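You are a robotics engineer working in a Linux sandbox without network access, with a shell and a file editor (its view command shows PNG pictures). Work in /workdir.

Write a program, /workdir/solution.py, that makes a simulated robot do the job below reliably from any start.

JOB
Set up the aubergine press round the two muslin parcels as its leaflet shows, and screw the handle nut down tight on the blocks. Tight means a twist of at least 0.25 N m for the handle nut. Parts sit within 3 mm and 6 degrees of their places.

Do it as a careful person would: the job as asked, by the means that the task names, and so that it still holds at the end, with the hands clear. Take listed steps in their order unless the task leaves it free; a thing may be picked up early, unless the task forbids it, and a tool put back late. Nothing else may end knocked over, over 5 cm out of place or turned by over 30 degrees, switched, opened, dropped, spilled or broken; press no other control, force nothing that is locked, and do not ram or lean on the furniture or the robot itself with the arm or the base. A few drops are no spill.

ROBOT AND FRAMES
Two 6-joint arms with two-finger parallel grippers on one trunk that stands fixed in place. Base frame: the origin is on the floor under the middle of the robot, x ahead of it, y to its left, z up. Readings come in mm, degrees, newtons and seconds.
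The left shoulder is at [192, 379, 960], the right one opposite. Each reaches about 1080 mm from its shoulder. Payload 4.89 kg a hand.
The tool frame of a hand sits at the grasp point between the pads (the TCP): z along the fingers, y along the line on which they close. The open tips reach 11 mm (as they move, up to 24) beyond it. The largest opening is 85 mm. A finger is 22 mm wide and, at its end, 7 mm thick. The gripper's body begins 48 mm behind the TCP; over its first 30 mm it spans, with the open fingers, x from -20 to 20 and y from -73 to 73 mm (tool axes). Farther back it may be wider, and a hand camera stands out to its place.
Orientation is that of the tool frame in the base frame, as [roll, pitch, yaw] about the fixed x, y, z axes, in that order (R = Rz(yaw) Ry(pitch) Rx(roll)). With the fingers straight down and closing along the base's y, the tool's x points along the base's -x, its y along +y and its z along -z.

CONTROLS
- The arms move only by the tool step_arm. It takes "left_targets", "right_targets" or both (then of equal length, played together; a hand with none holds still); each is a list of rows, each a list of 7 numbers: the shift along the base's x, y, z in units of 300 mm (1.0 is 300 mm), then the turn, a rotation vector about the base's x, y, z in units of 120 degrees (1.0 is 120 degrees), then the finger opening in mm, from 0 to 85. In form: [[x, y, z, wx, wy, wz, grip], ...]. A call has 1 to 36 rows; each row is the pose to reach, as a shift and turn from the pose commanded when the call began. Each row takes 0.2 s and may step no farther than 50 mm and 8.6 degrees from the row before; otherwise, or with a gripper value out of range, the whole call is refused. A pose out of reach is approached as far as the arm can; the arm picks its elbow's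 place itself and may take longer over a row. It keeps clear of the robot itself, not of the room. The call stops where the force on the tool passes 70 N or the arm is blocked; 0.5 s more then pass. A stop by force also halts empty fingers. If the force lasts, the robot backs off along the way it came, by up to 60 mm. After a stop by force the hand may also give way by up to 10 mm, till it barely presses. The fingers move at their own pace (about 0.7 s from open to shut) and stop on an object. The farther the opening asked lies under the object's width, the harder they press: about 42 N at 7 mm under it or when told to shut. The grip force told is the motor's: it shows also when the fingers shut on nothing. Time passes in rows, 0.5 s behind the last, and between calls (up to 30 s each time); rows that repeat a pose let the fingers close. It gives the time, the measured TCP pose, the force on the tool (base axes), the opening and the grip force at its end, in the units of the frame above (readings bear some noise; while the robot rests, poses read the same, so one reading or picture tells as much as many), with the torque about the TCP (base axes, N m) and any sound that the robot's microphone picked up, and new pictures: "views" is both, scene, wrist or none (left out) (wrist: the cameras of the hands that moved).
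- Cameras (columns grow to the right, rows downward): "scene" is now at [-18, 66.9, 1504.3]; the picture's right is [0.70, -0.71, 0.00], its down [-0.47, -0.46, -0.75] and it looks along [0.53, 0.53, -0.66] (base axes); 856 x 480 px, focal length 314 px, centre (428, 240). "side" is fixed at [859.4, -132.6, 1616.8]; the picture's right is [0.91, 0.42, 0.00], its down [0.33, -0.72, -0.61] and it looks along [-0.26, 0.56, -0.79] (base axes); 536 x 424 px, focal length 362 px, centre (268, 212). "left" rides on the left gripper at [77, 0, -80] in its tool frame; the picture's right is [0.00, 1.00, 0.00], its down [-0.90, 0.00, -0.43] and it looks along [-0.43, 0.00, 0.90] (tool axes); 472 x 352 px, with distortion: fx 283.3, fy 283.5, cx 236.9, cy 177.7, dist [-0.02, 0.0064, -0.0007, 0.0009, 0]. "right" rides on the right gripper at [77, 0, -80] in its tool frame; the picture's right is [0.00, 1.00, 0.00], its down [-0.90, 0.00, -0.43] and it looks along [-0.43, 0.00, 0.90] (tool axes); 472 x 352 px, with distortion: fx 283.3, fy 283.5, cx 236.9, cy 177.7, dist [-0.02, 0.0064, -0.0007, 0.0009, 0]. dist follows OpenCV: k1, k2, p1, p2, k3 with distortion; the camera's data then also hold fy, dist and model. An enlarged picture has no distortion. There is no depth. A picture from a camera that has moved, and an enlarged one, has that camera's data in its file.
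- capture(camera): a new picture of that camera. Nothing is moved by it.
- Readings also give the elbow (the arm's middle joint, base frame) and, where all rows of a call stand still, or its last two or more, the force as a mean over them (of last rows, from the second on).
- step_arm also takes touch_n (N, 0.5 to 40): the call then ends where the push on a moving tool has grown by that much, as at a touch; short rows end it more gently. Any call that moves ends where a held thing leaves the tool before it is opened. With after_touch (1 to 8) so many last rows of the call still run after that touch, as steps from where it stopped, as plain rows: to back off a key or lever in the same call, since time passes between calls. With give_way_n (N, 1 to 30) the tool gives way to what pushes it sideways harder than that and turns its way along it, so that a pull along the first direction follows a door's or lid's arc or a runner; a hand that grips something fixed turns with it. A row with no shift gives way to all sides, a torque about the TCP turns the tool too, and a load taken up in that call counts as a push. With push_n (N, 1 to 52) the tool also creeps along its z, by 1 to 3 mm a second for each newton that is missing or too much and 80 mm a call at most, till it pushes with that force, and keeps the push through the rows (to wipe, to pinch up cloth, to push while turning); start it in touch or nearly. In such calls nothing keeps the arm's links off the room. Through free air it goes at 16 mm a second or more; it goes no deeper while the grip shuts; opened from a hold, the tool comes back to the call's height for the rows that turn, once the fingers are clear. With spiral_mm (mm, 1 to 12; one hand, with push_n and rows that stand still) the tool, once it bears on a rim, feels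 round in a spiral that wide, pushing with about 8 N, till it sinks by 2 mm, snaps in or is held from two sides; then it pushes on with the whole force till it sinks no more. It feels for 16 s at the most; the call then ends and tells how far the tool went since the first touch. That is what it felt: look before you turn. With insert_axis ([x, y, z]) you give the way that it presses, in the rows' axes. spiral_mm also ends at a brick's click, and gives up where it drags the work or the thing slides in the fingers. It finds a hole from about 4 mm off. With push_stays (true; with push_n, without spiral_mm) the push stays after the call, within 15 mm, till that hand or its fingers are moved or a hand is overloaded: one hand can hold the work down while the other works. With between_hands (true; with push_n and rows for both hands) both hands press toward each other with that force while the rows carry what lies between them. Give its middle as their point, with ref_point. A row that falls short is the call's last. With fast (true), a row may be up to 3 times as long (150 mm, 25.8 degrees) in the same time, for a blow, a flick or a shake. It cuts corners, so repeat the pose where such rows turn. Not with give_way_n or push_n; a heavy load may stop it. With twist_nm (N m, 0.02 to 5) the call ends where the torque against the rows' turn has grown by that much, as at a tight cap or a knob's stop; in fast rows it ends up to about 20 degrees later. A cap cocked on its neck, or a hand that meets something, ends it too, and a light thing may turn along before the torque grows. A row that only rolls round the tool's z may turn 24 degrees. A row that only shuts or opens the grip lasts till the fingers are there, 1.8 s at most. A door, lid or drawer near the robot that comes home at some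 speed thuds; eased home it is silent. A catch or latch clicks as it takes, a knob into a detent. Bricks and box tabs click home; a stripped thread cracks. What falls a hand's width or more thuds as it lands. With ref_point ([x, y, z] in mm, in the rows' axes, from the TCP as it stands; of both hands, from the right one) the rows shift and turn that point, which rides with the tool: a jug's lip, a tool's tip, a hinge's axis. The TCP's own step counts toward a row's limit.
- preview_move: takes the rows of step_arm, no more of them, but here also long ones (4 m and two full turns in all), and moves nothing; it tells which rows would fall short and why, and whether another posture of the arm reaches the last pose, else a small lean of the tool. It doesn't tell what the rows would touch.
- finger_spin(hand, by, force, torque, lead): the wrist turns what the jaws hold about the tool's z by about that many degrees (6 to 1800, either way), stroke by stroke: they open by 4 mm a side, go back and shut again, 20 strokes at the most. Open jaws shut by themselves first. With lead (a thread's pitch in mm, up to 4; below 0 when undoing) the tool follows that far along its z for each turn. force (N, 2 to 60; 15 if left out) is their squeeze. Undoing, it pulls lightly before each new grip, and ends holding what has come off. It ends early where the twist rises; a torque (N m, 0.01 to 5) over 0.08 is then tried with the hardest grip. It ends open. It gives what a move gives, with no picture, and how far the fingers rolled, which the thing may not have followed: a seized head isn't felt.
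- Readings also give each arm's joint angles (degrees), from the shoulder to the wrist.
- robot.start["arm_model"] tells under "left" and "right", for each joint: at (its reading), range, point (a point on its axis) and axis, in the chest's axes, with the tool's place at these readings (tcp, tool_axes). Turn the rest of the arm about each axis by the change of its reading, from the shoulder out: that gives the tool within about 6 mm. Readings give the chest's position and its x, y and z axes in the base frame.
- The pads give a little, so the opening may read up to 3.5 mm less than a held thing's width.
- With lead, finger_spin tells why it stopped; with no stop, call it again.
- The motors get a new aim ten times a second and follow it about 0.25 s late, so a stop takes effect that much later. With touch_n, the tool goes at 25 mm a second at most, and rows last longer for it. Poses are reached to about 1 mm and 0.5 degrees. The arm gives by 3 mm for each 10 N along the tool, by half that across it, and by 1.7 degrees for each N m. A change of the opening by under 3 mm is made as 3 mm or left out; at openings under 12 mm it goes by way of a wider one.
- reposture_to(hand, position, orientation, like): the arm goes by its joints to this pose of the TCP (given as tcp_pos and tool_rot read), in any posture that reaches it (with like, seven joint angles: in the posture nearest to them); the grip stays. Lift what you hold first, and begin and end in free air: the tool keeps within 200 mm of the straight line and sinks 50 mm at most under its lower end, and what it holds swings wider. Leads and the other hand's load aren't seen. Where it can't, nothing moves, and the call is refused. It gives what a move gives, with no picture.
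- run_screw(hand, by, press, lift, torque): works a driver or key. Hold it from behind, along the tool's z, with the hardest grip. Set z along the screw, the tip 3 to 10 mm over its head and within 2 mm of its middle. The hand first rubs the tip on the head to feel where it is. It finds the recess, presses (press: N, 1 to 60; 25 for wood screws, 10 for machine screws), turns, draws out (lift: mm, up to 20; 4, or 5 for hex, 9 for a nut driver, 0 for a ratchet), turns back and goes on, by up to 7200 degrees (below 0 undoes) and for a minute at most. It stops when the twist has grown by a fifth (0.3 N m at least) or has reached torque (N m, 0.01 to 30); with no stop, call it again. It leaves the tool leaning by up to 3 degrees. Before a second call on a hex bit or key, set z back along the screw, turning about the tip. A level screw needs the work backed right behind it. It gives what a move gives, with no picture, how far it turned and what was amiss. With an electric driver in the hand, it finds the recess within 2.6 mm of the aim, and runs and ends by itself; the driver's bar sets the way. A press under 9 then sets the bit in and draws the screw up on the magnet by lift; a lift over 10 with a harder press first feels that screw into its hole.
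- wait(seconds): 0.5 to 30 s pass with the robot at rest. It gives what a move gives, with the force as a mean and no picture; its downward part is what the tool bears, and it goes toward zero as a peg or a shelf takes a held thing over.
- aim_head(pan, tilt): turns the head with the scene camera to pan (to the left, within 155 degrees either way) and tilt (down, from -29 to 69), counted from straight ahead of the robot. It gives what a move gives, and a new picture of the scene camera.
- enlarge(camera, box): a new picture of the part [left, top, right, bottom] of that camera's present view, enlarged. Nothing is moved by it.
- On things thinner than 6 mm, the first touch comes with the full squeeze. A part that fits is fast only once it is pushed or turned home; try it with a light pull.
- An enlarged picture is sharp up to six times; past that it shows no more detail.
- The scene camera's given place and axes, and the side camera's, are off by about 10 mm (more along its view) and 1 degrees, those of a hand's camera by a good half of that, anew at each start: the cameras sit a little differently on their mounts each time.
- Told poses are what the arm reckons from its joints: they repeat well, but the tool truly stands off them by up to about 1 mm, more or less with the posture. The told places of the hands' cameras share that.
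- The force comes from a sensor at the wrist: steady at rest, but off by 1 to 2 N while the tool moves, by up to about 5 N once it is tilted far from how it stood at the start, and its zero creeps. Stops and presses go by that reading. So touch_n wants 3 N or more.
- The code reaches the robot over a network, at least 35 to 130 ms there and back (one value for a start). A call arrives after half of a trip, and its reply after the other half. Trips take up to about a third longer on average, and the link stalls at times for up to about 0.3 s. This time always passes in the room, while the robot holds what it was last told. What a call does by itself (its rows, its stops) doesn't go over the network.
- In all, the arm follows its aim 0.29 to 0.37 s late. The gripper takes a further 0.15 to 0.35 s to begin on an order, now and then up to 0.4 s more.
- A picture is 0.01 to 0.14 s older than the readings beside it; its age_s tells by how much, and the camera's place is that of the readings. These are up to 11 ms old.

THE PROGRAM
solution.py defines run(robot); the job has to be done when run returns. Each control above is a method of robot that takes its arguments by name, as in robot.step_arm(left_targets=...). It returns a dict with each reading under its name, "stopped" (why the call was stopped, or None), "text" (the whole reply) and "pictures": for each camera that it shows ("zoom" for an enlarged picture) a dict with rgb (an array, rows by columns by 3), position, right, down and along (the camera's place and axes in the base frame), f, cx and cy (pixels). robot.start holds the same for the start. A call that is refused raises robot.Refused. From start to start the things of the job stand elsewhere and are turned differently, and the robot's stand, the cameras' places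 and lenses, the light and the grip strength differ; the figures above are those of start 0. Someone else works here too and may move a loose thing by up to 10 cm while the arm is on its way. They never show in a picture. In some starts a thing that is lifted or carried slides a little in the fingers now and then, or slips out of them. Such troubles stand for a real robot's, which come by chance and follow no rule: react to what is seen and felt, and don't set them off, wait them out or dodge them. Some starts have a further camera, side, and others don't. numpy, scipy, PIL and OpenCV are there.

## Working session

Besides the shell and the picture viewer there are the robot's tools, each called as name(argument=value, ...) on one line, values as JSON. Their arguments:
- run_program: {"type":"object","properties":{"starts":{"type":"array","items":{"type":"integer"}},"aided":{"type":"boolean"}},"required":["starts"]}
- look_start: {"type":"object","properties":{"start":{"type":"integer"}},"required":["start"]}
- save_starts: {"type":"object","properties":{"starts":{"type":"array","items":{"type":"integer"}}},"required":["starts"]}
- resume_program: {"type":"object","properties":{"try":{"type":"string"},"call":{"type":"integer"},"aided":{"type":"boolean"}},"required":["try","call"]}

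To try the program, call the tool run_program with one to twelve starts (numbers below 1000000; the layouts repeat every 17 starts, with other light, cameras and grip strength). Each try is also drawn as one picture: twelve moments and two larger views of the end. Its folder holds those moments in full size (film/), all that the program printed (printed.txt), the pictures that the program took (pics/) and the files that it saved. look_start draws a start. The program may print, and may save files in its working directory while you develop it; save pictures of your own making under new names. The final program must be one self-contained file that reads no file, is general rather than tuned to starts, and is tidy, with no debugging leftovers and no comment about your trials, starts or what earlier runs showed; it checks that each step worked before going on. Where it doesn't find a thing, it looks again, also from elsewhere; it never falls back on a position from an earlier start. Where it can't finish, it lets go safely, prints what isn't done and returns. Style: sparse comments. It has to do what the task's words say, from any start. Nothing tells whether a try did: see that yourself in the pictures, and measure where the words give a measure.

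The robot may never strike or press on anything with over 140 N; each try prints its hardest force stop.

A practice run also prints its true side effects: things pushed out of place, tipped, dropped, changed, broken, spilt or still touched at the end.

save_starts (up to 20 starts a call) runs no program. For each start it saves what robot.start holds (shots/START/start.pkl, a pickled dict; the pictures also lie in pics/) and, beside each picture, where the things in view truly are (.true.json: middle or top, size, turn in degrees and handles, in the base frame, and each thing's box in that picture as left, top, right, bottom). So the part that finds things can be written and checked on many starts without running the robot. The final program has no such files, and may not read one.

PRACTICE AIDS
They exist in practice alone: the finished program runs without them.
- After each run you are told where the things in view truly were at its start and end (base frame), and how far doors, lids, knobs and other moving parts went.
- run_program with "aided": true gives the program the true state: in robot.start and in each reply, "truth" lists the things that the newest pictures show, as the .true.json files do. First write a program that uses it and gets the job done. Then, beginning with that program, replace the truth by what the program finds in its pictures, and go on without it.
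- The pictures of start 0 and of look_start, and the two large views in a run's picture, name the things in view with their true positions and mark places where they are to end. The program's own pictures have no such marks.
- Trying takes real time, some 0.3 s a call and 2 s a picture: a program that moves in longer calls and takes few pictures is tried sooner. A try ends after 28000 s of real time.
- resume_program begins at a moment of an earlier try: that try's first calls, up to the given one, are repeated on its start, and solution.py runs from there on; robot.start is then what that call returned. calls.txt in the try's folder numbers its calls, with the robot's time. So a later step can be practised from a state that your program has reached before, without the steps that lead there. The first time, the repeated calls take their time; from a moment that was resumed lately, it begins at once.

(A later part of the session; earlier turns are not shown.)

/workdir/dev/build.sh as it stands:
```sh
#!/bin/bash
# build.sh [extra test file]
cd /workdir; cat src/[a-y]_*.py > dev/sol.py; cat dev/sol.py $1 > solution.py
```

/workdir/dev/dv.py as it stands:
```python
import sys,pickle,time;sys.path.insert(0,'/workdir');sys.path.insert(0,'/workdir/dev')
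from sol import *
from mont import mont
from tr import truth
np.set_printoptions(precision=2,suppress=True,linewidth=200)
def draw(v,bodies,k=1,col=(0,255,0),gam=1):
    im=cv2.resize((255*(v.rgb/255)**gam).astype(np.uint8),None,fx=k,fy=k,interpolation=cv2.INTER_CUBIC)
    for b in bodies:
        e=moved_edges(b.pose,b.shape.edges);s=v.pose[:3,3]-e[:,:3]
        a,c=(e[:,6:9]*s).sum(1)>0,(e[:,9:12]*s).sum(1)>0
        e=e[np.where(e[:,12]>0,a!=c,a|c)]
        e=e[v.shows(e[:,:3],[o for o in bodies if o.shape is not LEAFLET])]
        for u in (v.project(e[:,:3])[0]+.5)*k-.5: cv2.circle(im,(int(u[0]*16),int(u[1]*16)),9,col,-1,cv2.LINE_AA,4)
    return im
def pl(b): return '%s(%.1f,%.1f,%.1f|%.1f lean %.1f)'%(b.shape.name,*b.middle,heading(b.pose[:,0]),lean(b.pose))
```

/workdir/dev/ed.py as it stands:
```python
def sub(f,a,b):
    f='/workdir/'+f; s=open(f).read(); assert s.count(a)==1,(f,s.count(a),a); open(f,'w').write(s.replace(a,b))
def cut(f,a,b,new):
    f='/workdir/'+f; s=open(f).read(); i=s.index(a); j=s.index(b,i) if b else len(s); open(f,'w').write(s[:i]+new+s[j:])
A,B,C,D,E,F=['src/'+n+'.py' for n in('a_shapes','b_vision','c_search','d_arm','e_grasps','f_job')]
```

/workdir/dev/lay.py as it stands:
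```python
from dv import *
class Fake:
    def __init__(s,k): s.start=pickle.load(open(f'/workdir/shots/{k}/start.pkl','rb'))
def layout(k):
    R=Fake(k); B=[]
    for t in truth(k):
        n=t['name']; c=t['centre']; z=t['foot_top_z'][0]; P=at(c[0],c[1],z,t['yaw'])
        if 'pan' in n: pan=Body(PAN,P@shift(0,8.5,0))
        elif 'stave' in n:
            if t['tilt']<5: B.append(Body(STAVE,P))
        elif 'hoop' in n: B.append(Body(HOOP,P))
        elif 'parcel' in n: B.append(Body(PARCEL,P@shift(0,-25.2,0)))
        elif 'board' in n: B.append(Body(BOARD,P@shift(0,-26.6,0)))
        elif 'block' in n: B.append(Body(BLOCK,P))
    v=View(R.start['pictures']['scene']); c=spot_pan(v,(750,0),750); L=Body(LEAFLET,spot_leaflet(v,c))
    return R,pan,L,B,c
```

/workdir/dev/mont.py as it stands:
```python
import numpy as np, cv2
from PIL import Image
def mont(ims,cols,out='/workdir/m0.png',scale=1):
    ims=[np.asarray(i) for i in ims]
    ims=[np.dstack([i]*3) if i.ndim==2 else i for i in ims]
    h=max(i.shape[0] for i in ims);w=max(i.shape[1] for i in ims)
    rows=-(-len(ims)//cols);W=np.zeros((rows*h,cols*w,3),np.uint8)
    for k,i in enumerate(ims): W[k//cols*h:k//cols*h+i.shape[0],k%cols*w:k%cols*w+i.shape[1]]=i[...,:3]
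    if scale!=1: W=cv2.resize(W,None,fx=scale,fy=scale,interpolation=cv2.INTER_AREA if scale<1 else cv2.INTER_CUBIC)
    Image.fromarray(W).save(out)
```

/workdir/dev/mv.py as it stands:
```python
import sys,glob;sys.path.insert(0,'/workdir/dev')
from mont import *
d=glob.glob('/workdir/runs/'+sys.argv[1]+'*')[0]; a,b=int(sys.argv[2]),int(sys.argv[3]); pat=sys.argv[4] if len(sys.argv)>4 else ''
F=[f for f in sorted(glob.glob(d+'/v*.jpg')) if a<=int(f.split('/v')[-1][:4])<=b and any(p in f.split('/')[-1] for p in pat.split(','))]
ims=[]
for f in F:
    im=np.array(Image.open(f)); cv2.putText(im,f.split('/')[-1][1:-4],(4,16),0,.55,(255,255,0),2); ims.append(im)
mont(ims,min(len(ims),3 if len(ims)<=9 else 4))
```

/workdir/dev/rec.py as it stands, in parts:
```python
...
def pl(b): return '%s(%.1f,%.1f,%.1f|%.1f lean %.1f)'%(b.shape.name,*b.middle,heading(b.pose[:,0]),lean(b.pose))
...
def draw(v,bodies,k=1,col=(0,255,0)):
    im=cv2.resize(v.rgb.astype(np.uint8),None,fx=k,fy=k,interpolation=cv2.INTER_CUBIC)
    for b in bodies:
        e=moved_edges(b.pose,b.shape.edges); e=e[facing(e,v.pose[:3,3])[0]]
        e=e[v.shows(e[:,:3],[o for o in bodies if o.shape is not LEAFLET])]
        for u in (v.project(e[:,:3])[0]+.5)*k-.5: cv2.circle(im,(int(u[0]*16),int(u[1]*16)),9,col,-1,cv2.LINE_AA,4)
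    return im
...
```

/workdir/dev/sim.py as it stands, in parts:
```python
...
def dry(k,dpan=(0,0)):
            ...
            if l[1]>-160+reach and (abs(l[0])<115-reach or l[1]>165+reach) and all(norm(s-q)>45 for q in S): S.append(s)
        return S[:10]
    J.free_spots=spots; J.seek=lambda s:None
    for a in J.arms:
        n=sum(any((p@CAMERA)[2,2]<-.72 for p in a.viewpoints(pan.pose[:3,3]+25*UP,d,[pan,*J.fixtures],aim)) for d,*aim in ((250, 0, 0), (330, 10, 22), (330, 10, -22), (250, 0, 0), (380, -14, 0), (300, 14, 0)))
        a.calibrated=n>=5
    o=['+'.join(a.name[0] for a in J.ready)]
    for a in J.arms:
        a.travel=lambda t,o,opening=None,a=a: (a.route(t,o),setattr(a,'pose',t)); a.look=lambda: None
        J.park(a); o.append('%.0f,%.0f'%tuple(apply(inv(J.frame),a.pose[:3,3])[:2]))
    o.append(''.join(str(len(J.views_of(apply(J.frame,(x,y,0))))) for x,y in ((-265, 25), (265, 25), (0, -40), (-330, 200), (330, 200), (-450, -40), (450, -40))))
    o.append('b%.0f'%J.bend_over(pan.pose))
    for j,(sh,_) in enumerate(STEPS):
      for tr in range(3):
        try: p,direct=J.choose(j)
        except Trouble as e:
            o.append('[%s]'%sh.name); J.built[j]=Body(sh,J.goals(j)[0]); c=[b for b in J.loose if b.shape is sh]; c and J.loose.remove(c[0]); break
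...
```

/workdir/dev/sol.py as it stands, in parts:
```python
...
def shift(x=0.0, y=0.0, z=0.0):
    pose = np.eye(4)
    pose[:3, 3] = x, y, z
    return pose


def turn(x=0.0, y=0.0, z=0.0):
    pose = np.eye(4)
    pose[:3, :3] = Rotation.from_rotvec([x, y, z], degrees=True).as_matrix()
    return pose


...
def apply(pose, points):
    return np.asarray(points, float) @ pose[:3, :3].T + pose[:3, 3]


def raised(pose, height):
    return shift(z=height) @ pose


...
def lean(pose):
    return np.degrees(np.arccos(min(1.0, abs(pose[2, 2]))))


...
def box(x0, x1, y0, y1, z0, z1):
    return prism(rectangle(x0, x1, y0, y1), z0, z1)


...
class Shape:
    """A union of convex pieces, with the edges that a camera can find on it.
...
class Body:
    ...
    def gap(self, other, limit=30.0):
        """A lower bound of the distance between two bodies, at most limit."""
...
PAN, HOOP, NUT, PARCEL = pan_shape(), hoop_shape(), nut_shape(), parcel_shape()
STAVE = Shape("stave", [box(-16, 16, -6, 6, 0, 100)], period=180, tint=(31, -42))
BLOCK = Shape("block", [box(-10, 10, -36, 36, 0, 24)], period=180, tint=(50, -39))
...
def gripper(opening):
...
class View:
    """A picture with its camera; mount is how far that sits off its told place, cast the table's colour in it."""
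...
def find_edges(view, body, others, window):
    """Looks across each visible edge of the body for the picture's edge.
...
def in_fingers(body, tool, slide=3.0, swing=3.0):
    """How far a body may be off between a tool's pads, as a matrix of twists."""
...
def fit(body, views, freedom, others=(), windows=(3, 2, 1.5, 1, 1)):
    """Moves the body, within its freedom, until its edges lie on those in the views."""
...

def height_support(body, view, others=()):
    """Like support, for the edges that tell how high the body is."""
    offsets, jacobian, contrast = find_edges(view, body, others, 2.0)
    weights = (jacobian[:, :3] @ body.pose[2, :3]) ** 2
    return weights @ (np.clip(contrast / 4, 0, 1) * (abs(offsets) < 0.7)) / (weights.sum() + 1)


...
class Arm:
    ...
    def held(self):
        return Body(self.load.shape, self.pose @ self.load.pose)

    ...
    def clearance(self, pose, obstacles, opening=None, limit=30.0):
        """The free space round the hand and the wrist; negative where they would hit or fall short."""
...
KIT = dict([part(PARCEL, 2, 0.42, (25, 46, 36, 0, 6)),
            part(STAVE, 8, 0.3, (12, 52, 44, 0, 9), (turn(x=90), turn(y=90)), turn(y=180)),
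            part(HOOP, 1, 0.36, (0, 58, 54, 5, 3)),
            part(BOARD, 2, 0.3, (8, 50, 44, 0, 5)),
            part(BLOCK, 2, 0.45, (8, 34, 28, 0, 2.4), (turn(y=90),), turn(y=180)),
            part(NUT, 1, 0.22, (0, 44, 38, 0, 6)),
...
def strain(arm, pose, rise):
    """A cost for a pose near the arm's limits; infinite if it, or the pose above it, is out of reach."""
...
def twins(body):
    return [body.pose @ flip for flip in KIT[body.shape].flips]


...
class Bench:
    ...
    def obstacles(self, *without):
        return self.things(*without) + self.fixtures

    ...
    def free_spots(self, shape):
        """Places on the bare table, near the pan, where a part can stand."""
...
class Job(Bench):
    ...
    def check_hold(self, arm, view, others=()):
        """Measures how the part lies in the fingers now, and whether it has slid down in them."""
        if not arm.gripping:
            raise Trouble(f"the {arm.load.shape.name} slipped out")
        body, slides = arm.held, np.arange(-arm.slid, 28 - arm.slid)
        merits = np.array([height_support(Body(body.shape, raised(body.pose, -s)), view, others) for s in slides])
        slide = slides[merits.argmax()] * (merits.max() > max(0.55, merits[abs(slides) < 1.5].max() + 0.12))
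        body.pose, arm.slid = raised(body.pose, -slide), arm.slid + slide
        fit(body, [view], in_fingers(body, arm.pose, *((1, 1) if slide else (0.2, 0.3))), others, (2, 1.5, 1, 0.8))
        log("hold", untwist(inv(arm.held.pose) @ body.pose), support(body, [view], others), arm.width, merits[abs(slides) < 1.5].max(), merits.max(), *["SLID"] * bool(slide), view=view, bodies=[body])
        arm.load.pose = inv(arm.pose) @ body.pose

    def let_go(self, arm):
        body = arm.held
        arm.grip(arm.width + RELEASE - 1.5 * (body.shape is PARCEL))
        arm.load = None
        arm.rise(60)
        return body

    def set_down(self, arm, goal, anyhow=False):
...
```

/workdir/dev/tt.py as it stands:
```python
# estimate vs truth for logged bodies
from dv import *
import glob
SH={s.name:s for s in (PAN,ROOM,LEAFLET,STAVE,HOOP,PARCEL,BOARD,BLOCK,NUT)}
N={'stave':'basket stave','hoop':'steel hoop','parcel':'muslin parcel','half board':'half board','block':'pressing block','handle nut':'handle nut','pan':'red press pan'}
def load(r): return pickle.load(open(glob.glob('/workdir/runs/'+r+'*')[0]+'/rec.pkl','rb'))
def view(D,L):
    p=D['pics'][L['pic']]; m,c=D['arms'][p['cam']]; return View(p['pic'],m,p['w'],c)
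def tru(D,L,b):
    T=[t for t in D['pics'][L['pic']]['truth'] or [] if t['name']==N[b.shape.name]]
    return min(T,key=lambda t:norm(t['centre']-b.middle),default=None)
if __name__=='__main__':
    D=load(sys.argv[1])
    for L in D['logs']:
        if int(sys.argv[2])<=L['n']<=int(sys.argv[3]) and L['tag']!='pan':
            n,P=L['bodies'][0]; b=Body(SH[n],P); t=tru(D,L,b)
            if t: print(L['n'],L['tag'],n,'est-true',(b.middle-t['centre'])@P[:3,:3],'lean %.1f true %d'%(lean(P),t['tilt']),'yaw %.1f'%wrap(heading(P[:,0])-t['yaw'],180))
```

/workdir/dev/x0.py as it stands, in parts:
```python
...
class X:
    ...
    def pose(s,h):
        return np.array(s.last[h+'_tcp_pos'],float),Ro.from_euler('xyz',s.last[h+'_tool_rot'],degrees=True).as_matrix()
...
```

```bash
cd /workdir/dev; sed -i 's/a.look=lambda: None/a.look=lambda p=None: None/' sim.py; (timeout 570 python sim.py 0 1 2 3 4 5 6 7 8 > s0.txt 2>&1 &  timeout 570 python sim.py 9 10 11 12 13 14 15 16 > s1.txt 2>&1; wait); cat s0.txt s1.txt | cut -c1-330
```

```text
0 l -224,22 550,-671 3333333 b91 paL12/3 paL12/3 stL0/1 stL0/1 stL0/1 stL0/1 stL0/1 stL0/1 stL0/1 stL0/1(3,1s,z1041) hoL0/0 haL0/0 haL0/3(3,1s,z1006) blL0/1 blL0/1 haL0/0 11s
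1 l+r -550,-235 489,-283 3333333 b63 paR12/2 paR12/2 stR20/3 stR0/1(4,1s,z1003) stR20/3 stL10/2 stL0/1 stL0/1 stL0/1 stL30w/10(2,1s,z976) hoL0/0 haR0/0 haR0/2 blR0/1 blR0/1 haR0/0 15s
2 l+r -529,-247 512,-287 3333333 b52 paR12/2 paR12/2 stL10/2(4,1s,z1043) stR10/2(3,1s,z1004) stL30/6 stL10/2 stL0/1 stL0/1 stL0/1 stL0/1 hoL0/0 haR0/0 haR0/0 blR0/1 blR0/1 haR0/0 11s
3 l+r -531,-232 507,-276 3333333 b53 paR12/2 paR12/2 stL38/5 stR0/1 stL30/6 stL20/3 stL10/2 stL30w/8 stL10/4 stL10/2 hoR0/0 haR0/0 haR0/0 blR0/1 blR0/1 haR0/0 14s
4 l+r -552,-253 490,-247 3333333 b34 paR12/6 paR12/2 stL10/2 stR20/3(3,1s,z1040) stL20/4(4,1s,z1034) stL10/2 stL0/1 stL0/1 stL0/1 stL0/1 hoL0/0 haR14/6 haR7/4 blL0w/2 blL20/3 haR8/5 13s
5 l+r -547,-281 453,-260 3333333 b34 paR12/4 paR12/2 stL10/2 stL30/6(3,1s,z978) stL20/3 stL0/3 stL0/4 stL0/3 stL0/5 stL0/1 hoL0/0 haR7/4 haR0/1 blL0/2 blL10/2 haR8/3 16s
6 l+r -539,-265 464,-247 3333333 b30 paR12/2 paR12/3(2,1s,z903) stL20/3(4,1s,z1093) stR10/3(4,1s,z1024) stL30/6 stL10/2 stL0/1 stL0/1 stL0/1 stL10/2 hoL0/0 haR7/3 haR0/0 blR10/2 blR0/2 haR0/2 14s
7 l+r -543,-275 536,-339 3333333 b38 paR12/2 paR12/2 stR0/1 stR20/3(3,1s,z1031) stR38/7(4,1s,z1012) stL20/3 stL30w/9 stL10/5 stL10/2 stL50w/10 hoL0/1 haR0/2 haR0/1 blR0w/2 blR0/1 haR0/1 14s
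8 l+r -523,-251 519,-266 3333333 b63 paR12/2 paR12/2 stL0/1 stL0/1 stL0/1 stL10/2(3,1s,z911) stL20/6(5,3s,z982) stR30/4 stL30/6 >stL15w/7 stR0/1 hoR0/0 haR0/2 haR0/0 blR0/1 blR0w/2 haR0/0 16s
9 l+r -563,-252 515,-315 3333333 b62 paR12/2 paR12/2 stL0/1 stL0/1(3,1s,z998) stL0/3 stL0/1 stL30/6(3,1s,z978) stR0/1 stL10/2 stL0/1 hoL0/0 >haR0/1 haR0/1 haR0/0 blR0/1 blR0/1 haR0/0 13s
10 l+r -536,-246 502,-312 3333333 b47 paR12/2 paR12/2 stL10/2 stL0/2 stL10/2 stL20/3 stL30/5(3,2s,z1034) stR0/1(4,1s,z1008) stR10/2(3,1s,z1033) stL20/3 hoR0/0 haR0/2 haR0/0 blR0/1 blR0/1 haR0/0 14s
11 l+r -541,-279 502,-284 3333333 b53 paR12/2 paR12/2 stL30/3 stL0/1 stL0/1 stL0/1 stL10/2 stL30/5 stL0/2 stL0/1 hoL0/0 haR0/2 haR0/0 blR0/1 blR0/1 haR0/0 11s
12 l+r -541,-232 537,-301 3333333 b59 paR12/2 paR12/2 stL30/4(3,1s,z1026) stR0/1 stL20/3 stL10/2 stL0/1 stL0/1 stL0/1(2,1s,z974) stL0/2(3,1s,z1047) hoL0/0 haR0/0 >haR0/2 haR0/3 blR0/1 blR0/1 haR0/0 14s
13 l+r -533,-229 505,-283 3333333 b49 paR12/2 paR12/2 stL10/2 stL10/3 stL10/2 stL20/3 stL30/5 stR0/1 stR30/3 stL38/7 hoR0/0 haR0/2 haR0/0 blR0/1 blR0/1 haR0/0 12s
14 l+r -542,-252 500,-253 3333333 b57 paR12/2 paR12/2 stL15w/6 stL20/3 stL0/1 stL0/1 stL0/1 stL0/1 stL10/2(4,1s,z1039) stL30/7(4,5s,z1050) hoL0/0 haR0/0 haR0/0 blR0/1 blR0/1 haR0/0 18s
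15 l+r -557,-277 486,-257 3333333 b18 paR12/2 paR12/2 stL10/2 stL10/2 stL30/4(5,1s,z1004) stR20/4(5,1s,z1024) stL38/9 >stL15w/6 stL20/3 stL10/8(2,1s,z919) stL10/3 hoL0/1 haR0/2 haR7/5(2,1s,z985) blR10/3 blR0/3 haR8/3 17s
16 l+r -552,-248 526,-308 3333333 b65 paR12/2 paR12/2 stL15w/6(6,2s,z996) stR10/2(3,1s,z1109) stR0/1 stL0/1 stL0/1 stL0/1 stL0/1 stL0/1 hoL0/0 haR0/0 haR0/2 blR0/1 blR0/1 haR0/0 15s
```

run_program(starts=[8,12], aided=true)

```text
start 8: the program ran to its end; ended at 1035 s after 499 calls; force stops 0; side effects: none; picture: runs/020_start8/film.png
truly, at the start (base frame, mm): red press pan middle [779.0, -114.0, 813.0], turned 92.0 degrees; basket stave middle [988.0, 227.0, 790.0], turned 74.0 degrees; basket stave middle [850.0, 180.0, 795.0], turned -90.0 degrees; basket stave middle [882.0, 240.0, 795.0], turned -54.0 degrees; basket stave middle [762.0, 245.0, 795.0], turned -131.0 degrees; basket stave middle [717.0, 243.0, 795.0], turned 180.0 degrees; basket stave middle [942.0, 247.0, 795.0], turned -97.0 degrees; basket stave middle [881.0, 137.0, 795.0], turned -153.0 degrees; basket stave middle [920.0, 60.0, 795.0], turned -90.0 degrees; steel hoop middle [720.0, 110.0, 754.0], turned -16.0 degrees; muslin parcel middle [890.0, -331.0, 771.0], turned -87.0 degrees; half board middle [826.0, -307.0, 758.0], turned -69.0 degrees; pressing block middle [718.0, -305.0, 757.0], turned -87.0 degrees; muslin parcel middle [895.0, -447.0, 771.0], turned -87.0 degrees; half board middle [826.0, -450.0, 758.0], turned -87.0 degrees; pressing block middle [703.0, -390.0, 757.0], turned -86.0 degrees
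truly, at the end (base frame, mm): red press pan middle [779.0, -114.0, 813.0], turned 92.0 degrees; basket stave middle [824.0, -112.0, 802.0], turned 91.0 degrees; basket stave middle [769.0, -60.0, 802.0], turned 2.0 degrees; basket stave middle [731.0, -77.0, 802.0], turned 47.0 degrees; basket stave middle [717.0, -115.0, 802.0], turned 92.0 degrees; basket stave middle [809.0, -151.0, 802.0], turned -133.0 degrees; basket stave middle [807.0, -75.0, 802.0], turned 137.0 degrees; basket stave middle [733.0, -153.0, 802.0], turned 137.0 degrees; basket stave middle [772.0, -168.0, 802.0], turned 2.0 degrees; steel hoop middle [770.0, -114.0, 845.0], turned -75.0 degrees; muslin parcel middle [743.0, -115.0, 792.0], turned 93.0 degrees; half board middle [743.0, -115.0, 831.0], turned 92.0 degrees; pressing block middle [770.0, -133.0, 852.0], turned -88.0 degrees; muslin parcel middle [797.0, -112.0, 792.0], turned -89.0 degrees; half board middle [798.0, -113.0, 831.0], turned -89.0 degrees; pressing block middle [770.0, -97.0, 852.0], turned -89.0 degrees
stave x8 1.3/1; hoop x1 0.3/0; parcel x2 1.7/1; half b x2 1.3/1; block x2 1.8/1
tight 16 t=1035 ["the left arm didn't arrive (stopped in row 4", "the stave doesn't go into its place", "the block isn't where it was"]

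start 12: the program ran to its end; ended at 1192 s after 465 calls; force stops 0; side effects: none; picture: runs/020_start12/film.png
truly, at the start (base frame, mm): red press pan middle [750.0, -60.0, 813.0], turned -81.0 degrees; basket stave middle [827.0, 175.0, 795.0], turned -79.0 degrees; basket stave middle [888.0, 261.0, 795.0], turned 80.0 degrees; basket stave middle [987.0, 265.0, 790.0], turned -44.0 degrees; basket stave middle [769.0, 303.0, 795.0], turned -124.0 degrees; basket stave middle [920.0, 290.0, 795.0], turned -90.0 degrees; basket stave middle [952.0, 194.0, 795.0], turned 98.0 degrees; basket stave middle [689.0, 85.0, 795.0], turned -140.0 degrees; basket stave middle [886.0, 83.0, 795.0], turned 20.0 degrees; steel hoop middle [737.0, 200.0, 754.0], turned -90.0 degrees; muslin parcel middle [889.0, -271.0, 771.0], turned 99.0 degrees; half board middle [809.0, -268.0, 758.0], turned -88.0 degrees; pressing block middle [678.0, -235.0, 757.0], turned 75.0 degrees; muslin parcel middle [882.0, -382.0, 771.0], turned -88.0 degrees; half board middle [813.0, -384.0, 758.0], turned -88.0 degrees; pressing block middle [684.0, -286.0, 757.0], turned 100.0 degrees
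truly, at the end (base frame, mm): red press pan middle [750.0, -60.0, 813.0], turned -81.0 degrees; basket stave middle [782.0, 125.0, 751.0], turned -64.0 degrees; basket stave middle [750.0, -6.0, 802.0], turned 9.0 degrees; basket stave middle [706.0, -67.0, 802.0], turned -81.0 degrees; basket stave middle [791.0, -15.0, 802.0], turned 144.0 degrees; basket stave middle [716.0, -27.0, 802.0], turned 54.0 degrees; basket stave middle [767.0, -112.0, 802.0], turned -172.0 degrees; basket stave middle [803.0, -90.0, 802.0], turned -126.0 degrees; basket stave middle [812.0, -50.0, 802.0], turned -81.0 degrees; steel hoop middle [737.0, 200.0, 754.0], turned -90.0 degrees; muslin parcel middle [786.0, -55.0, 792.0], turned -81.0 degrees; half board middle [809.0, -268.0, 758.0], turned -88.0 degrees; pressing block middle [678.0, -235.0, 757.0], turned 75.0 degrees; muslin parcel middle [733.0, -63.0, 792.0], turned 99.0 degrees; half board middle [813.0, -384.0, 758.0], turned -88.0 degrees; pressing block middle [684.0, -286.0, 757.0], turned 100.0 degrees
stave x8 143.2/90; hoop x1 275.1/0; parcel x2 2.3/0; half b x2 338.6/7; block x2 242.8/24
NOT DONE no stave can be brought to its place 9 t=1192 ["the left arm didn't arrive (stopped in row 7", 'no stave can be brought to its place', 'no stave can be brought to its place', 'no stave can be brought to its place', 'no stave can be brought to its place', 'no stave can be brought to its place', 'no stave can be brought to its place', 'no stave can be brought to its place', 'no stave can be brought to its place', 'no stave can be brought to its place', 'no stave can be brought to its place', 'no stave can be brought to its place']
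```

```bash
cd /workdir; grep -E "TROUBLE|SLID|found|examine|gone|plan|WRONG" runs/020_start12/log.txt | sed -n '17,48p' | cut -c1-190; echo; grep -E "TROUBLE|SLID|examine|gone|WRONG" runs/020_start8/log.txt | cut -c1-190; cd dev; python sl.py 020_start8 020_start12
```

```text
  41  101s plan 0 parcel(889.9,-269.9,771.0|98.6 lean 0.0) right 12.00 34.50 50.50 2.12 direct
  57  148s plan 1 parcel(883.4,-381.0,771.0|-88.6 lean 0.0) right 12.00 34.50 50.50 2.12 direct
  72  178s plan 2 stave(953.7,195.1,795.0|98.8 lean 0.0) left 30.00 12 28 4.33 direct
  87  212s plan 3 stave(688.6,85.5,795.0|38.0 lean 0.0) right 0.00 12 28 0.83 direct
 102  245s plan 4 stave(988.1,266.9,790.0|137.1 lean 0.0) left 20.00 12 28 3.13 direct
 111  265s TROUBLE the left arm didn't arrive (stopped in row 7 (left hand): the held thing left the tool; the commanded pose is now the measured one)
 120  280s gone stave(827.6,176.2,795.0|99.9 lean 0.0)
 126  294s examine stave(782.6,125.9,751.0|116.0 lean 90.0) 0.79 stave(831.8,210.7,762.5|35.4 lean 79.0) 0.90 0.76
 126  294s found stave(831.8,210.7,762.5|35.4 lean 79.0) 2.28
 132  310s examine stave(784.5,119.2,761.0|-97.3 lean 90.0) 0.42 stave(782.5,126.4,749.8|115.9 lean 89.8) 0.75 0.67
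 132  310s found stave(782.5,126.4,749.8|115.9 lean 89.8) 1.17
 132  310s plan 4 stave(886.4,83.6,795.0|21.0 lean 0.0) left 10.00 12 28 2.00 direct
 146  344s plan 5 stave(769.0,304.4,795.0|57.0 lean 0.0) left 0.00 12 28 0.83 direct
 155  361s hold [ 0.14 -0.07 -4.65  0.02  0.11 -0.05] 0.89 12.00 0.38 0.74 SLID
 160  370s plan 6 stave(889.0,262.6,795.0|79.7 lean 0.0) left 0.00 12 28 0.98 direct
 167  383s hold [ -0.99  -0.53 -13.93  -0.09   0.54   0.03] 0.99 12.00 0.22 0.70 SLID
 174  394s plan 7 stave(921.1,291.3,795.0|89.5 lean 0.0) left 0.00 12 28 1.69 direct
 188  421s plan 8 stave(831.8,210.7,762.5|35.4 lean 79.0) left 60.00 32 48 11.71 direct
 207  462s TROUBLE no stave can be brought to its place
 233  534s TROUBLE no stave can be brought to its place
 258  604s TROUBLE no stave can be brought to its place
 283  672s TROUBLE no stave can be brought to its place
 308  742s TROUBLE no stave can be brought to its place
 333  812s TROUBLE no stave can be brought to its place
 358  881s TROUBLE no stave can be brought to its place
 383  951s TROUBLE no stave can be brought to its place
 408 1021s TROUBLE no stave can be brought to its place
 433 1091s TROUBLE no stave can be brought to its place
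 458 1163s TROUBLE no stave can be brought to its place

 108  236s TROUBLE the left arm didn't arrive (stopped in row 4 (left hand): the held thing left the tool; the commanded pose is now the measured one)
 124  266s examine stave(711.9,212.2,795.0|171.0 lean 0.0) 0.81 stave(711.7,212.3,794.4|170.5 lean 0.2) 0.81 0.70
 205  443s hold [ -0.22   0.11 -14.07  -0.01   0.01   0.03] 0.81 12.00 0.22 0.56 SLID
 218  488s TROUBLE the stave doesn't go into its place
 239  529s gone stave(637.9,-115.3,790.0|0.0 lean 0.0)
 245  545s examine stave(647.5,-116.0,790.0|-179.8 lean 0.0) 0.74 stave(648.4,-115.8,789.7|-179.8 lean 0.2) 0.74 0.68
 333  724s TROUBLE the block isn't where it was
 350  753s examine block(788.5,-310.0,757.0|92.8 lean 0.0) 0.89 block(788.1,-310.2,756.5|92.7 lean 0.8) 0.86 0.77
020_start8 108 stave row 4 of 15 t+3.4 moved [-12. -98.  64.] to pan 268 -> {((714.0, 213.0, 795.0), 172.0, 0)} []
020_start12 111 stave row 7 of 15 t+4.6 moved [-130. -178.  149.] to pan 182 -> {((831.0, 210.0, 763.0), -143.0, 100), ((782.0, 125.0, 751.0), -64.0, 90)} ['heard: thud']
```

```bash
cd /workdir/dev; cat > ck.py <<'E'
# offline job from a checkpoint
from tt import *
import sol
sol.log=lambda *a,**k:None
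class Fake:
    Refused=Exception
def job(r,n):
    f=sorted(f for f in glob.glob(f'/workdir/runs/{r}/ck*.pkl') if int(f[-8:-4])<=n)[-1]; D=pickle.load(open(f,'rb'))
    R=Fake(); R.start=D['start']; J=Job(R); u=lambda t:Body(SH[t[0]],t[1])
    J.pan=u(D['pan']); J.fixtures=[u(b) for b in D['fixtures']]; J.loose=[u(b) for b in D['loose']]; J.built={k:u(b) for k,b in D['built'].items()}; J.__dict__.update(D['st'])
    for a,t in zip(J.arms,D['arms']): a.mount,a.cast,a.calibrated,a.opening=t
    A={a.name:a for a in J.arms}; J.views=[View(p,A[c].mount,w,A[c].cast) for p,c,w in D['views']]
    return J
E
cat > z5.py <<'E'
from ck import *
J=job('020_start12',207); b=[b for b in J.loose if b.shape is STAVE][0]; O=J.obstacles(b)
print(pl(b),b.pose[:3,2],len(J.free_spots(STAVE)))
for g in KIT[STAVE].grasps:
  for s in twins(b):
    p=s@g.pose
    if p[2,2]<-.45 and g.width==32:
        o=[(round(strain(a,p,60),1),round(a.clearance(p,O,36,6),1)) for a in J.arms]
        if min(x[0] for x in o)<99: print('%.0f'%lean(p),apply(g.pose,(0,0,20)).round(),p[:2,2].round(1),o,[(x.shape.name,round(Body(gripper(36),p).gap(x),1)) for x in O if Body(gripper(36),p).gap(x)<2])
mont([draw(v,[b]) for v in J.views[-3:]],3)
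E
python z5.py | head -40
```

```text
stave(782.5,126.4,749.8|115.9 lean 89.8) [0.9  0.44 0.  ] 10
60 [ 0.  6. 79.] [0.8 0.4] [(0.0, np.float64(-27.9)), (0.0, np.float64(-27.9))] [('hoop', np.float64(-3.9))]
60 [ 0.  6. 79.] [0.8 0.4] [(np.float64(1.0), np.float64(-3.9)), (inf, -100.0)] [('hoop', np.float64(-3.9))]
50 [ 0.  5. 78.] [0.7 0.4] [(0.0, np.float64(-5.4)), (0.0, np.float64(-5.4))] [('hoop', np.float64(-4.5))]
50 [ 0.  5. 78.] [0.7 0.4] [(np.float64(0.8), np.float64(-4.5)), (inf, -100.0)] [('hoop', np.float64(-4.5))]
40 [ 0.  4. 78.] [0.6 0.3] [(0.0, np.float64(-5.2)), (0.0, np.float64(-5.2))] [('hoop', np.float64(-5.2))]
40 [ 0.  4. 78.] [0.6 0.3] [(np.float64(0.7), np.float64(-5.2)), (inf, -100.0)] [('hoop', np.float64(-5.2))]
30 [ 0.  3. 78.] [0.4 0.3] [(0.0, np.float64(-5.8)), (0.0, np.float64(-5.8))] [('hoop', np.float64(-5.8))]
30 [ 0.  3. 78.] [0.4 0.3] [(np.float64(0.7), np.float64(-5.8)), (inf, -100.0)] [('hoop', np.float64(-5.8))]
60 [ 0.  6. 65.] [0.8 0.4] [(0.0, np.float64(-27.9)), (0.0, np.float64(-27.9))] [('hoop', np.float64(-7.7))]
60 [ 0.  6. 65.] [0.8 0.4] [(np.float64(1.0), np.float64(-7.7)), (inf, -100.0)] [('hoop', np.float64(-7.7))]
50 [ 0.  5. 64.] [0.7 0.4] [(0.0, np.float64(-7.8)), (0.0, np.float64(-7.8))] [('hoop', np.float64(-7.8))]
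50 [ 0.  5. 64.] [0.7 0.4] [(np.float64(0.8), np.float64(-7.8)), (inf, -100.0)] [('hoop', np.float64(-7.8))]
40 [ 0.  4. 64.] [0.6 0.3] [(0.0, np.float64(-7.9)), (0.0, np.float64(-7.9))] [('hoop', np.float64(-7.9))]
40 [ 0.  4. 64.] [0.6 0.3] [(np.float64(0.8), np.float64(-7.9)), (inf, -100.0)] [('hoop', np.float64(-7.9))]
30 [ 0.  3. 64.] [-0.5 -0.2] [(np.float64(3.5), np.float64(-4.0)), (inf, -100.0)] [('hoop', np.float64(-4.0))]
30 [ 0.  3. 64.] [0.4 0.3] [(0.0, np.float64(-7.8)), (0.0, np.float64(-7.8))] [('hoop', np.float64(-7.8))]
30 [ 0.  3. 64.] [-0.5 -0.2] [(np.float64(2.5), np.float64(-4.0)), (inf, -100.0)] [('hoop', np.float64(-4.0))]
30 [ 0.  3. 64.] [0.4 0.3] [(np.float64(0.7), np.float64(-7.8)), (inf, -100.0)] [('hoop', np.float64(-7.8))]
60 [ 0.  6. 48.] [0.8 0.4] [(0.0, np.float64(-27.8)), (0.0, np.float64(-27.8))] [('hoop', np.float64(-7.1))]
60 [ 0.  6. 48.] [0.8 0.4] [(np.float64(1.0), np.float64(-7.1)), (inf, -100.0)] [('hoop', np.float64(-7.1))]
50 [ 0.  5. 47.] [0.7 0.4] [(0.0, np.float64(-6.6)), (0.0, np.float64(-6.6))] [('hoop', np.float64(-6.6))]
50 [ 0.  5. 47.] [0.7 0.4] [(np.float64(0.9), np.float64(-6.6)), (inf, -100.0)] [('hoop', np.float64(-6.6))]
40 [ 0.  4. 47.] [0.6 0.3] [(0.0, np.float64(-6.4)), (0.0, np.float64(-6.4))] [('hoop', np.float64(-6.4))]
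40 [ 0.  4. 47.] [0.6 0.3] [(np.float64(0.8), np.float64(-6.4)), (inf, -100.0)] [('hoop', np.float64(-6.4))]
30 [ 0.  3. 47.] [-0.5 -0.2] [(np.float64(2.4), np.float64(-7.0)), (inf, -100.0)] [('hoop', np.float64(-7.0))]
30 [ 0.  3. 47.] [0.4 0.3] [(0.0, np.float64(-6.5)), (0.0, np.float64(-6.5))] [('hoop', np.float64(-6.5))]
30 [ 0.  3. 47.] [-0.5 -0.2] [(np.float64(1.4), np.float64(-7.0)), (inf, -100.0)] [('hoop', np.float64(-7.0))]
30 [ 0.  3. 47.] [0.4 0.3] [(np.float64(0.7), np.float64(-6.5)), (inf, -100.0)] [('hoop', np.float64(-6.5))]
```

View /workdir/m0.png

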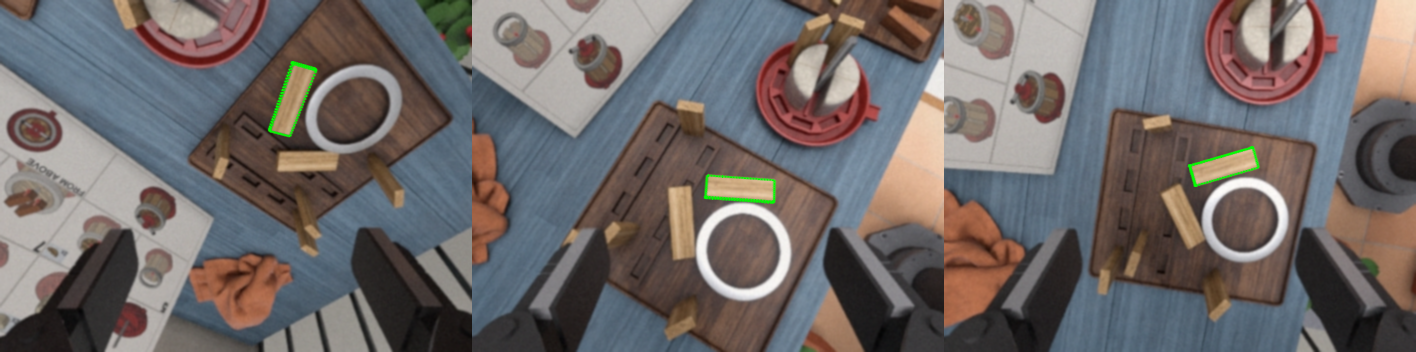

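```bash
cd /workdir; awk '$1>=190 && $1<=240' runs/020_start8/log.txt | grep -v -E "other|in press" | cut -c1-170; cd dev; python tt.py 020_start8 196 222; python mv.py 020_start8 198 218 hold,seat
```

```text
 190  409s hold [ 0.67 -0.2   0.04 -0.1  -0.04 -0.05] 0.89 31.90 0.63 0.63
 192  413s hold [ 0.06 -0.07  0.02 -0.03 -0.02 -0.02] 0.89 31.90 0.66 0.66
 193  418s set_down [ 0.57 -0.36  0.32  0.07  0.04 -0.06] [ 0.1 -1.8  0.9] stopped in row 20 (left 
 195  422s === ck 8
 195  422s plan 8 stave(637.6,-114.8,790.0|0.0 lean 0.0) right 0.00 12 28 0.83 direct
 198  429s look stave(638.3,-114.2,790.0|0.5 lean 0.0) [ 0.72  0.61 -0.  ] 1.00
 199  433s down [-0.54  0.11  0.19 -0.2   0.2   0.06] [-0.1  0.  -0.1] None
 200  433s look stave(638.9,-114.3,790.0|0.5 lean 0.0) [ 0.55 -0.05 -0.  ] 0.97
 201  435s grip 12.00 38.80 [0.1 0.  0. ]
 203  437s hold [ 0.04  0.49  0.    0.01 -0.02  0.  ] 0.66 12.00 0.13 0.51
 205  443s hold [ -0.22   0.11 -14.07  -0.01   0.01   0.03] 0.81 12.00 0.22 0.56 SLID
 205  443s pan [ 0.39 -0.39  0.34] 0.89
 206  446s set [  0.08  -0.17 -14.74  -0.31  -0.11   0.14] [-0.1  0.3  0.2] [-0.02 -0.05  0.04] stopped in row 11 (right
 207  446s pan [ 0.08 -0.19 -0.01] 0.93
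 207  446s seat [-0.2  -0.01 14.41] 0.29 height 14.41 0.77
 209  447s hold [-0.04 -0.26 -0.   -0.04  0.02  0.03] 0.72 12.00 0.54 0.54
 209  447s pan [ 0.03  0.1  -0.03] 0.91
 210  449s set [ -0.42   0.65 -14.35  -0.27  -0.09  -0.43] [ 0.  -0.1  0.5] [ 0.05 -0.03  0.04] stopped in row 7 (right 
 211  466s spiral [  0.35   1.46 -12.64  -0.26   0.12  -1.13] [-0.6  1.   8. ] None
 212  466s pan [-0.06  0.13 -0.02] 0.91
 212  466s seat [ 1.56  0.52 13.03] 1.14 height 13.03 0.70
 214  468s hold [-0.05  0.03 -0.01 -0.04  0.02  0.03] 0.70 12.00 0.58 0.58
 214  468s pan [ 0.13 -0.31  0.05] 0.92
 215  470s set [  0.35   0.59 -12.9   -0.22   0.03  -0.23] [ 0.  -0.2  0.5] [ 0.01 -0.06  0.03] stopped in row 6 (right 
 216  487s spiral [  1.53   1.32 -11.99   0.08  -0.28   1.77] [-1.6 -1.1  7.9] None
 217  487s pan [-0.12 -0.02 -0.08] 0.94
 217  487s seat [ 0.93  0.92 11.85] 1.76 height 11.85 0.87
 218  488s TROUBLE the stave doesn't go into its place
 224  500s hold [ 0.02  0.17  0.   -0.   -0.01  0.02] 0.50 12.00 0.44 0.44
 225  504s set_down [ 0.34 -0.49  0.03 -0.08 -0.08  0.35] [-0.5 -0.3  0. ] stopped in row 15 (right
 227  507s === ck 8
 233  516s find_pan pan(777.1,-114.1,812.5|91.7 lean 0.0) 0.85
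 239  529s pan [ 0.11 -0.29  0.09] 0.71
 239  529s review 8 8
 239  529s gone stave(637.9,-115.3,790.0|0.0 lean 0.0)
198 look stave est-true [-0.7  -0.23 -0.  ] lean 0.0 true 0 yaw 0.5
200 look stave est-true [-0.14 -0.28 -0.  ] lean 0.0 true 0 yaw 0.5
203 hold stave est-true [-1.71  0.13 14.07] lean 0.1 true 3 yaw 0.5
205 hold stave est-true [-0.21 -0.33  1.35] lean 0.3 true 3 yaw -0.4
207 seat stave est-true [-0.51 -0.63  0.92] lean 0.2 true 3 yaw 0.6
209 hold stave est-true [-0.42 -0.05  0.16] lean 0.1 true 3 yaw 0.6
212 seat stave est-true [-2.93  0.03 -0.47] lean 0.2 true 6 yaw -0.1
214 hold stave est-true [-3.34 -0.49 -0.3 ] lean 0.2 true 6 yaw -0.1
217 seat stave est-true [-4.32 -0.42 -1.62] lean 0.4 true 8 yaw -0.0
```

View /workdir/m0.png

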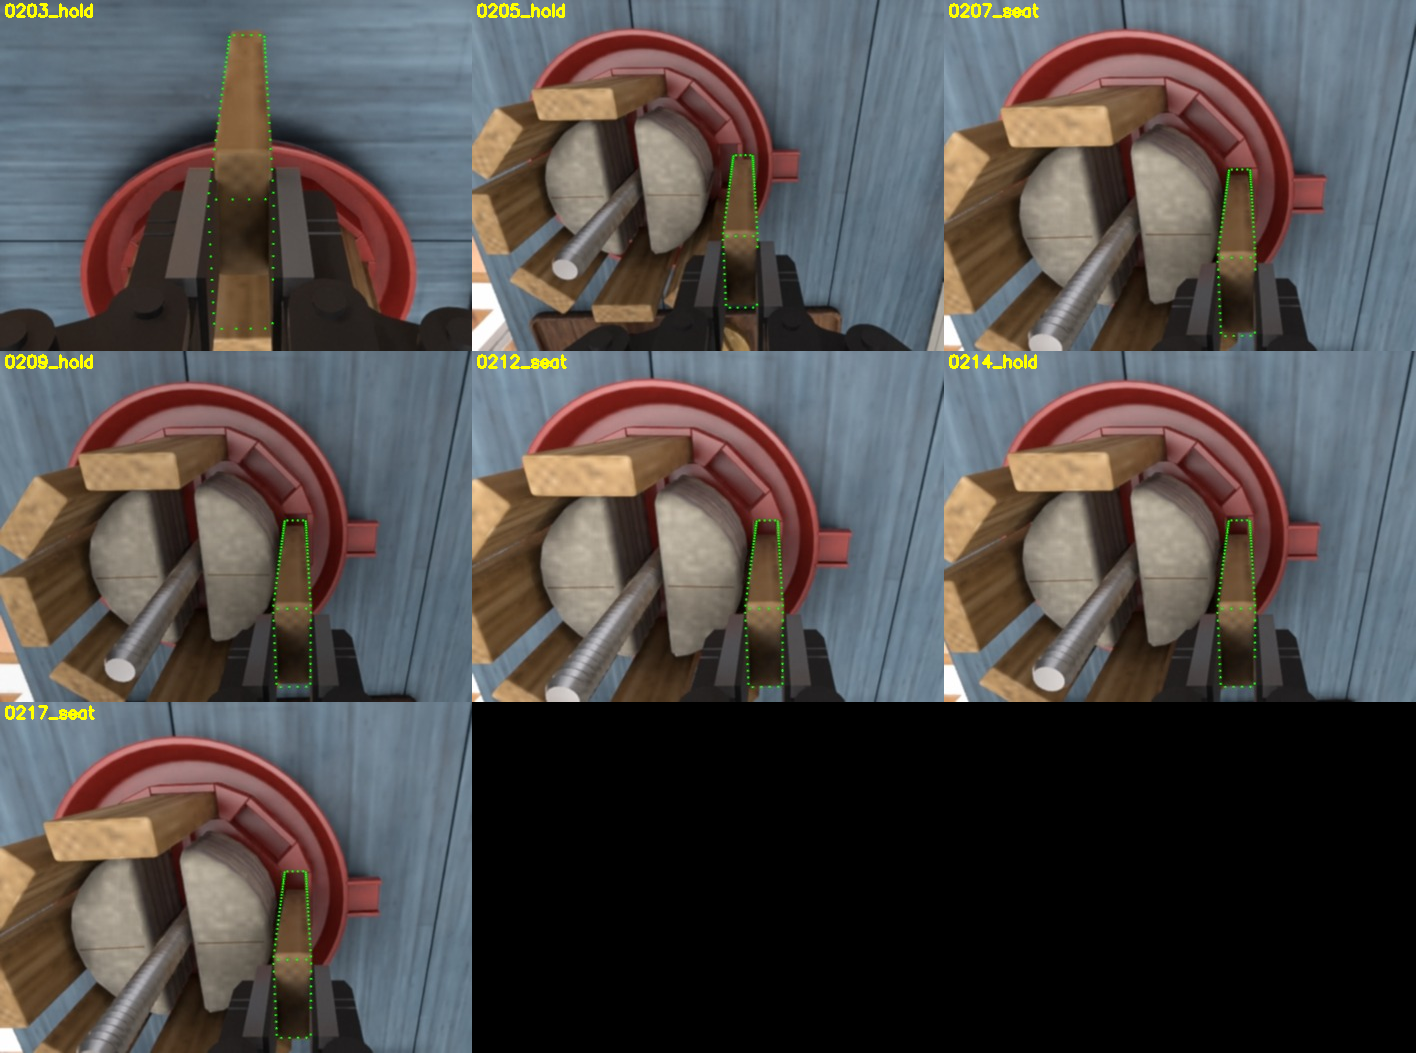

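```bash
cd /workdir/dev; cat > z2.py <<'E'
from ed import *
cut(B,"def height_support(",None,'''def slipped(body, tool, view, slides, others=()):
    """The pose of a held body that has plainly slid down or swung between the pads, or None."""
    pads, closing = shift(*apply(tool, (0, 0, 15))), tool[:3, 1]

    def moved(slide, swing):
        return shift(z=-slide) @ pads @ turn(*closing * swing) @ inv(pads) @ body.pose

    def merit(slide, swing):
        tried = Body(body.shape, moved(slide, swing))
        offsets, jacobian, contrast = find_edges(view, tried, others, 2.0)
        weights = (1 - (jacobian[:, :3] @ (closing @ tried.pose[:3, :3])) ** 2) ** 2
        hits = np.clip(contrast / 3, 0, 1) * np.exp(-(offsets / 0.9) ** 2)
        return weights @ hits / (weights.sum() + 1) - 0.008 * abs(swing)

    merits = {move: merit(*move) for move in product(slides, np.arange(-9, 10, 1.5))}
    best = max(merits, key=merits.get)
    still = max(merit(slide, swing) for slide in (-1, 0, 1) for swing in (-0.7, 0, 0.7))
    slipped.info = best, merits[best], still
    return moved(*best) if merits[best] > max(0.45, still + 0.12) else None
''')
sub(A,'''STAVE = Shape("stave", [box(-16, 16, -6, 6, 0, 100)], period=180''','''STAVE = Shape("stave", [box(-16, 16, -6, 6, 0, 100)], period=180''')
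sub(F,'''        body, slides = arm.held, np.arange(-arm.slid, 28 - arm.slid)
        merits = np.array([height_support(Body(body.shape, raised(body.pose, -s)), view, others) for s in slides])
        slide = slides[merits.argmax()] * (merits.max() > max(0.55, merits[abs(slides) < 1.5].max() + 0.12))
        body.pose, arm.slid = raised(body.pose, -slide), arm.slid + slide
        fit(body, [view], in_fingers(body, arm.pose, *((1, 1) if slide else (0.2, 0.3))), others, (2, 1.5, 1, 0.8))
''','''        body = arm.held
        pose = slipped(body, arm.pose, view, np.arange(-arm.slid, 26 - arm.slid, 1.3), others)
        body.pose = body.pose if pose is None else pose
        fit(body, [view], in_fingers(body, arm.pose, *((0.2, 0.3) if pose is None else (1, 1))), others, (2, 1.5, 1, 0.8))
        arm.slid = max(0.0, arm.slid + (arm.held.middle - body.middle)[2])
''')
sub(F,'''merits[abs(slides) < 1.5].max(), merits.max(), *["SLID"] * bool(slide)''','''np.array(slipped.info[0]), *slipped.info[1:], *["SLID"] * (pose is not None)''')
E
python z2.py; ./build.sh dev/rec.py; cat > z6.py <<'E'
from tt import *
import sol
rows={}
for r in sys.argv[1:]:
    D=load(r); 
    for L in D['logs']:
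        if L['tag']!='hold': continue
        n,P=L['bodies'][0]; b=Body(SH[n],P); t=tru(D,L,b); v=view(D,L)
        O=[Body(SH[a],p) for M in D['logs'] if M['tag']=='pan' and M['n']==L['n'] for a,p in M['bodies'][:-1]]
        t0=time.time(); p=slipped(b,v.tool,v,np.arange(0,26,1.3),O); dt=time.time()-t0; i=slipped.info
        e=(b.middle-t['centre']) if t else np.zeros(3); tilt=t['tilt'] if t else 0
        rows.setdefault(n,[]).append((i[2],i[1]-i[2],dt))
        if p is not None or norm(e)>2.5 or i[1]-i[2]>.08:
            c=Body(b.shape,b.pose if p is None else p); fit(c,[v],in_fingers(c,v.tool,1,1),O,(2,1.5,1,.8))
            print(r,L['n'],n,'err',e.round(1),'tilt',tilt,'->',np.round(i[0],1),'%.2f %.2f'%i[1:],p is not None,(c.middle-t['centre']).round(1) if t else '','%.1f'%lean(c.pose))
for n,R in rows.items(): R=np.array(R); print(n,len(R),np.percentile(R[:,0],[0,10,50]),np.percentile(R[:,1],[50,90]),R[:,2].mean().round(1))
E
(python z6.py 020_start8 020_start12 019_start12 019_start8 019_start2 > s0.txt & python z6.py 019_start10 019_start13 019_start14 018_start15 018_start4 > s1.txt; wait); cat s0.txt s1.txt
```

```text
020_start8 203 stave err [-1.7  0.1 14.1] tilt 3 -> [16.9 -3. ] 0.61 0.42 True [-0.2 -0.  -2.8] 2.5
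020_start8 205 stave err [-0.3  0.2  1.3] tilt 3 -> [ 0.  -1.5] 0.66 0.54 True [-0.3 -0.9  1.3] 1.8
020_start8 209 stave err [-0.1  0.4  0.2] tilt 3 -> [ 2.6 -4.5] 0.66 0.51 True [-0.3 -3.3 -2.4] 4.5
020_start8 214 stave err [-0.6  3.3 -0.3] tilt 6 -> [0.  1.5] 0.72 0.53 True [-0.4  4.9 -0.2] 1.8
020_start8 224 stave err [-5.3  0.6 -1.3] tilt 7 -> [ 3.9 -7.5] 0.56 0.46 False [-5.   0.6 -1.2] 0.1
019_start12 119 stave err [ 0.1  0.7 17.3] tilt 2 -> [16.9 -1.5] 0.68 0.12 True [1.1 0.9 0.1] 1.5
019_start12 121 stave err [ 0.6  0.5 16.8] tilt 2 -> [3.9 0. ] 0.62 0.37 True [ 0.6  0.7 13. ] 0.3
019_start12 125 stave err [-0.2  1.8 17.2] tilt 2 -> [3.9 0. ] 0.71 0.31 True [ 0.1  1.6 13.2] 0.4
019_start12 130 stave err [ 1.2  2.9 15. ] tilt 1 -> [3.9 3. ] 0.58 0.36 True [ 0.1  1.  11.2] 2.9
019_start12 140 stave err [ 2.3  1.5 13.1] tilt 1 -> [13.  3.] 0.66 0.36 True [0.4 0.7 0.2] 2.9
019_start12 147 stave err [-2.3  1.1 12.5] tilt 1 -> [13.  0.] 0.83 0.34 True [-2.1  1.  -0.7] 0.3
019_start2 93 stave err [ 0.  -0.1  1.8] tilt 0 -> [1.3 0. ] 0.73 0.63 False [-0.5 -0.1  1.5] 0.3
019_start2 123 stave err [-1.  -0.1  2.3] tilt 1 -> [ 2.6 -1.5] 0.72 0.56 True [-1.  -0.9 -0.2] 1.0
019_start2 322 handle nut err [0. 0. 0.] tilt 0 -> [ 2.6 -3. ] 0.67 0.48 True  2.6
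parcel 19 [0.69 0.73 0.82] [0.   0.02] 0.3
stave 76 [0.12 0.48 0.75] [0.   0.18] 0.3
hoop 4 [0.87 0.88 0.9 ] [-0.  0.] 0.6
half board 10 [0.76 0.77 0.79] [-0.01  0.  ] 0.7
block 8 [0.75 0.76 0.84] [-0.    0.02] 0.4
handle nut 4 [0.48 0.55 0.72] [0.01 0.14] 0.9
018_start15 208 stave err [-0.9 -0.7  3.6] tilt 1 -> [2.6 0. ] 0.64 0.66 False [-1.  -0.8  3.6] 0.3
018_start4 93 stave err [ 0.5  0.  -0.4] tilt 0 -> [2.6 9. ] 0.72 0.63 False [ 0.5 -0.  -0.5] 0.2
018_start4 114 stave err [ 0.5 -1.  -0.3] tilt 0 -> [2.6 9. ] 0.68 0.58 False [ 0.6 -1.  -0.3] 0.1
parcel 20 [0.5  0.62 0.82] [0.   0.02] 0.3
stave 88 [0.58 0.67 0.77] [0. 0.] 0.3
hoop 10 [0.92 0.92 0.94] [0. 0.] 0.5
half board 23 [0.75 0.77 0.82] [-0.01  0.  ] 0.7
block 20 [0.7  0.73 0.81] [-0.  0.] 0.5
handle nut 12 [0.7  0.71 0.73] [0.   0.02] 1.0
```

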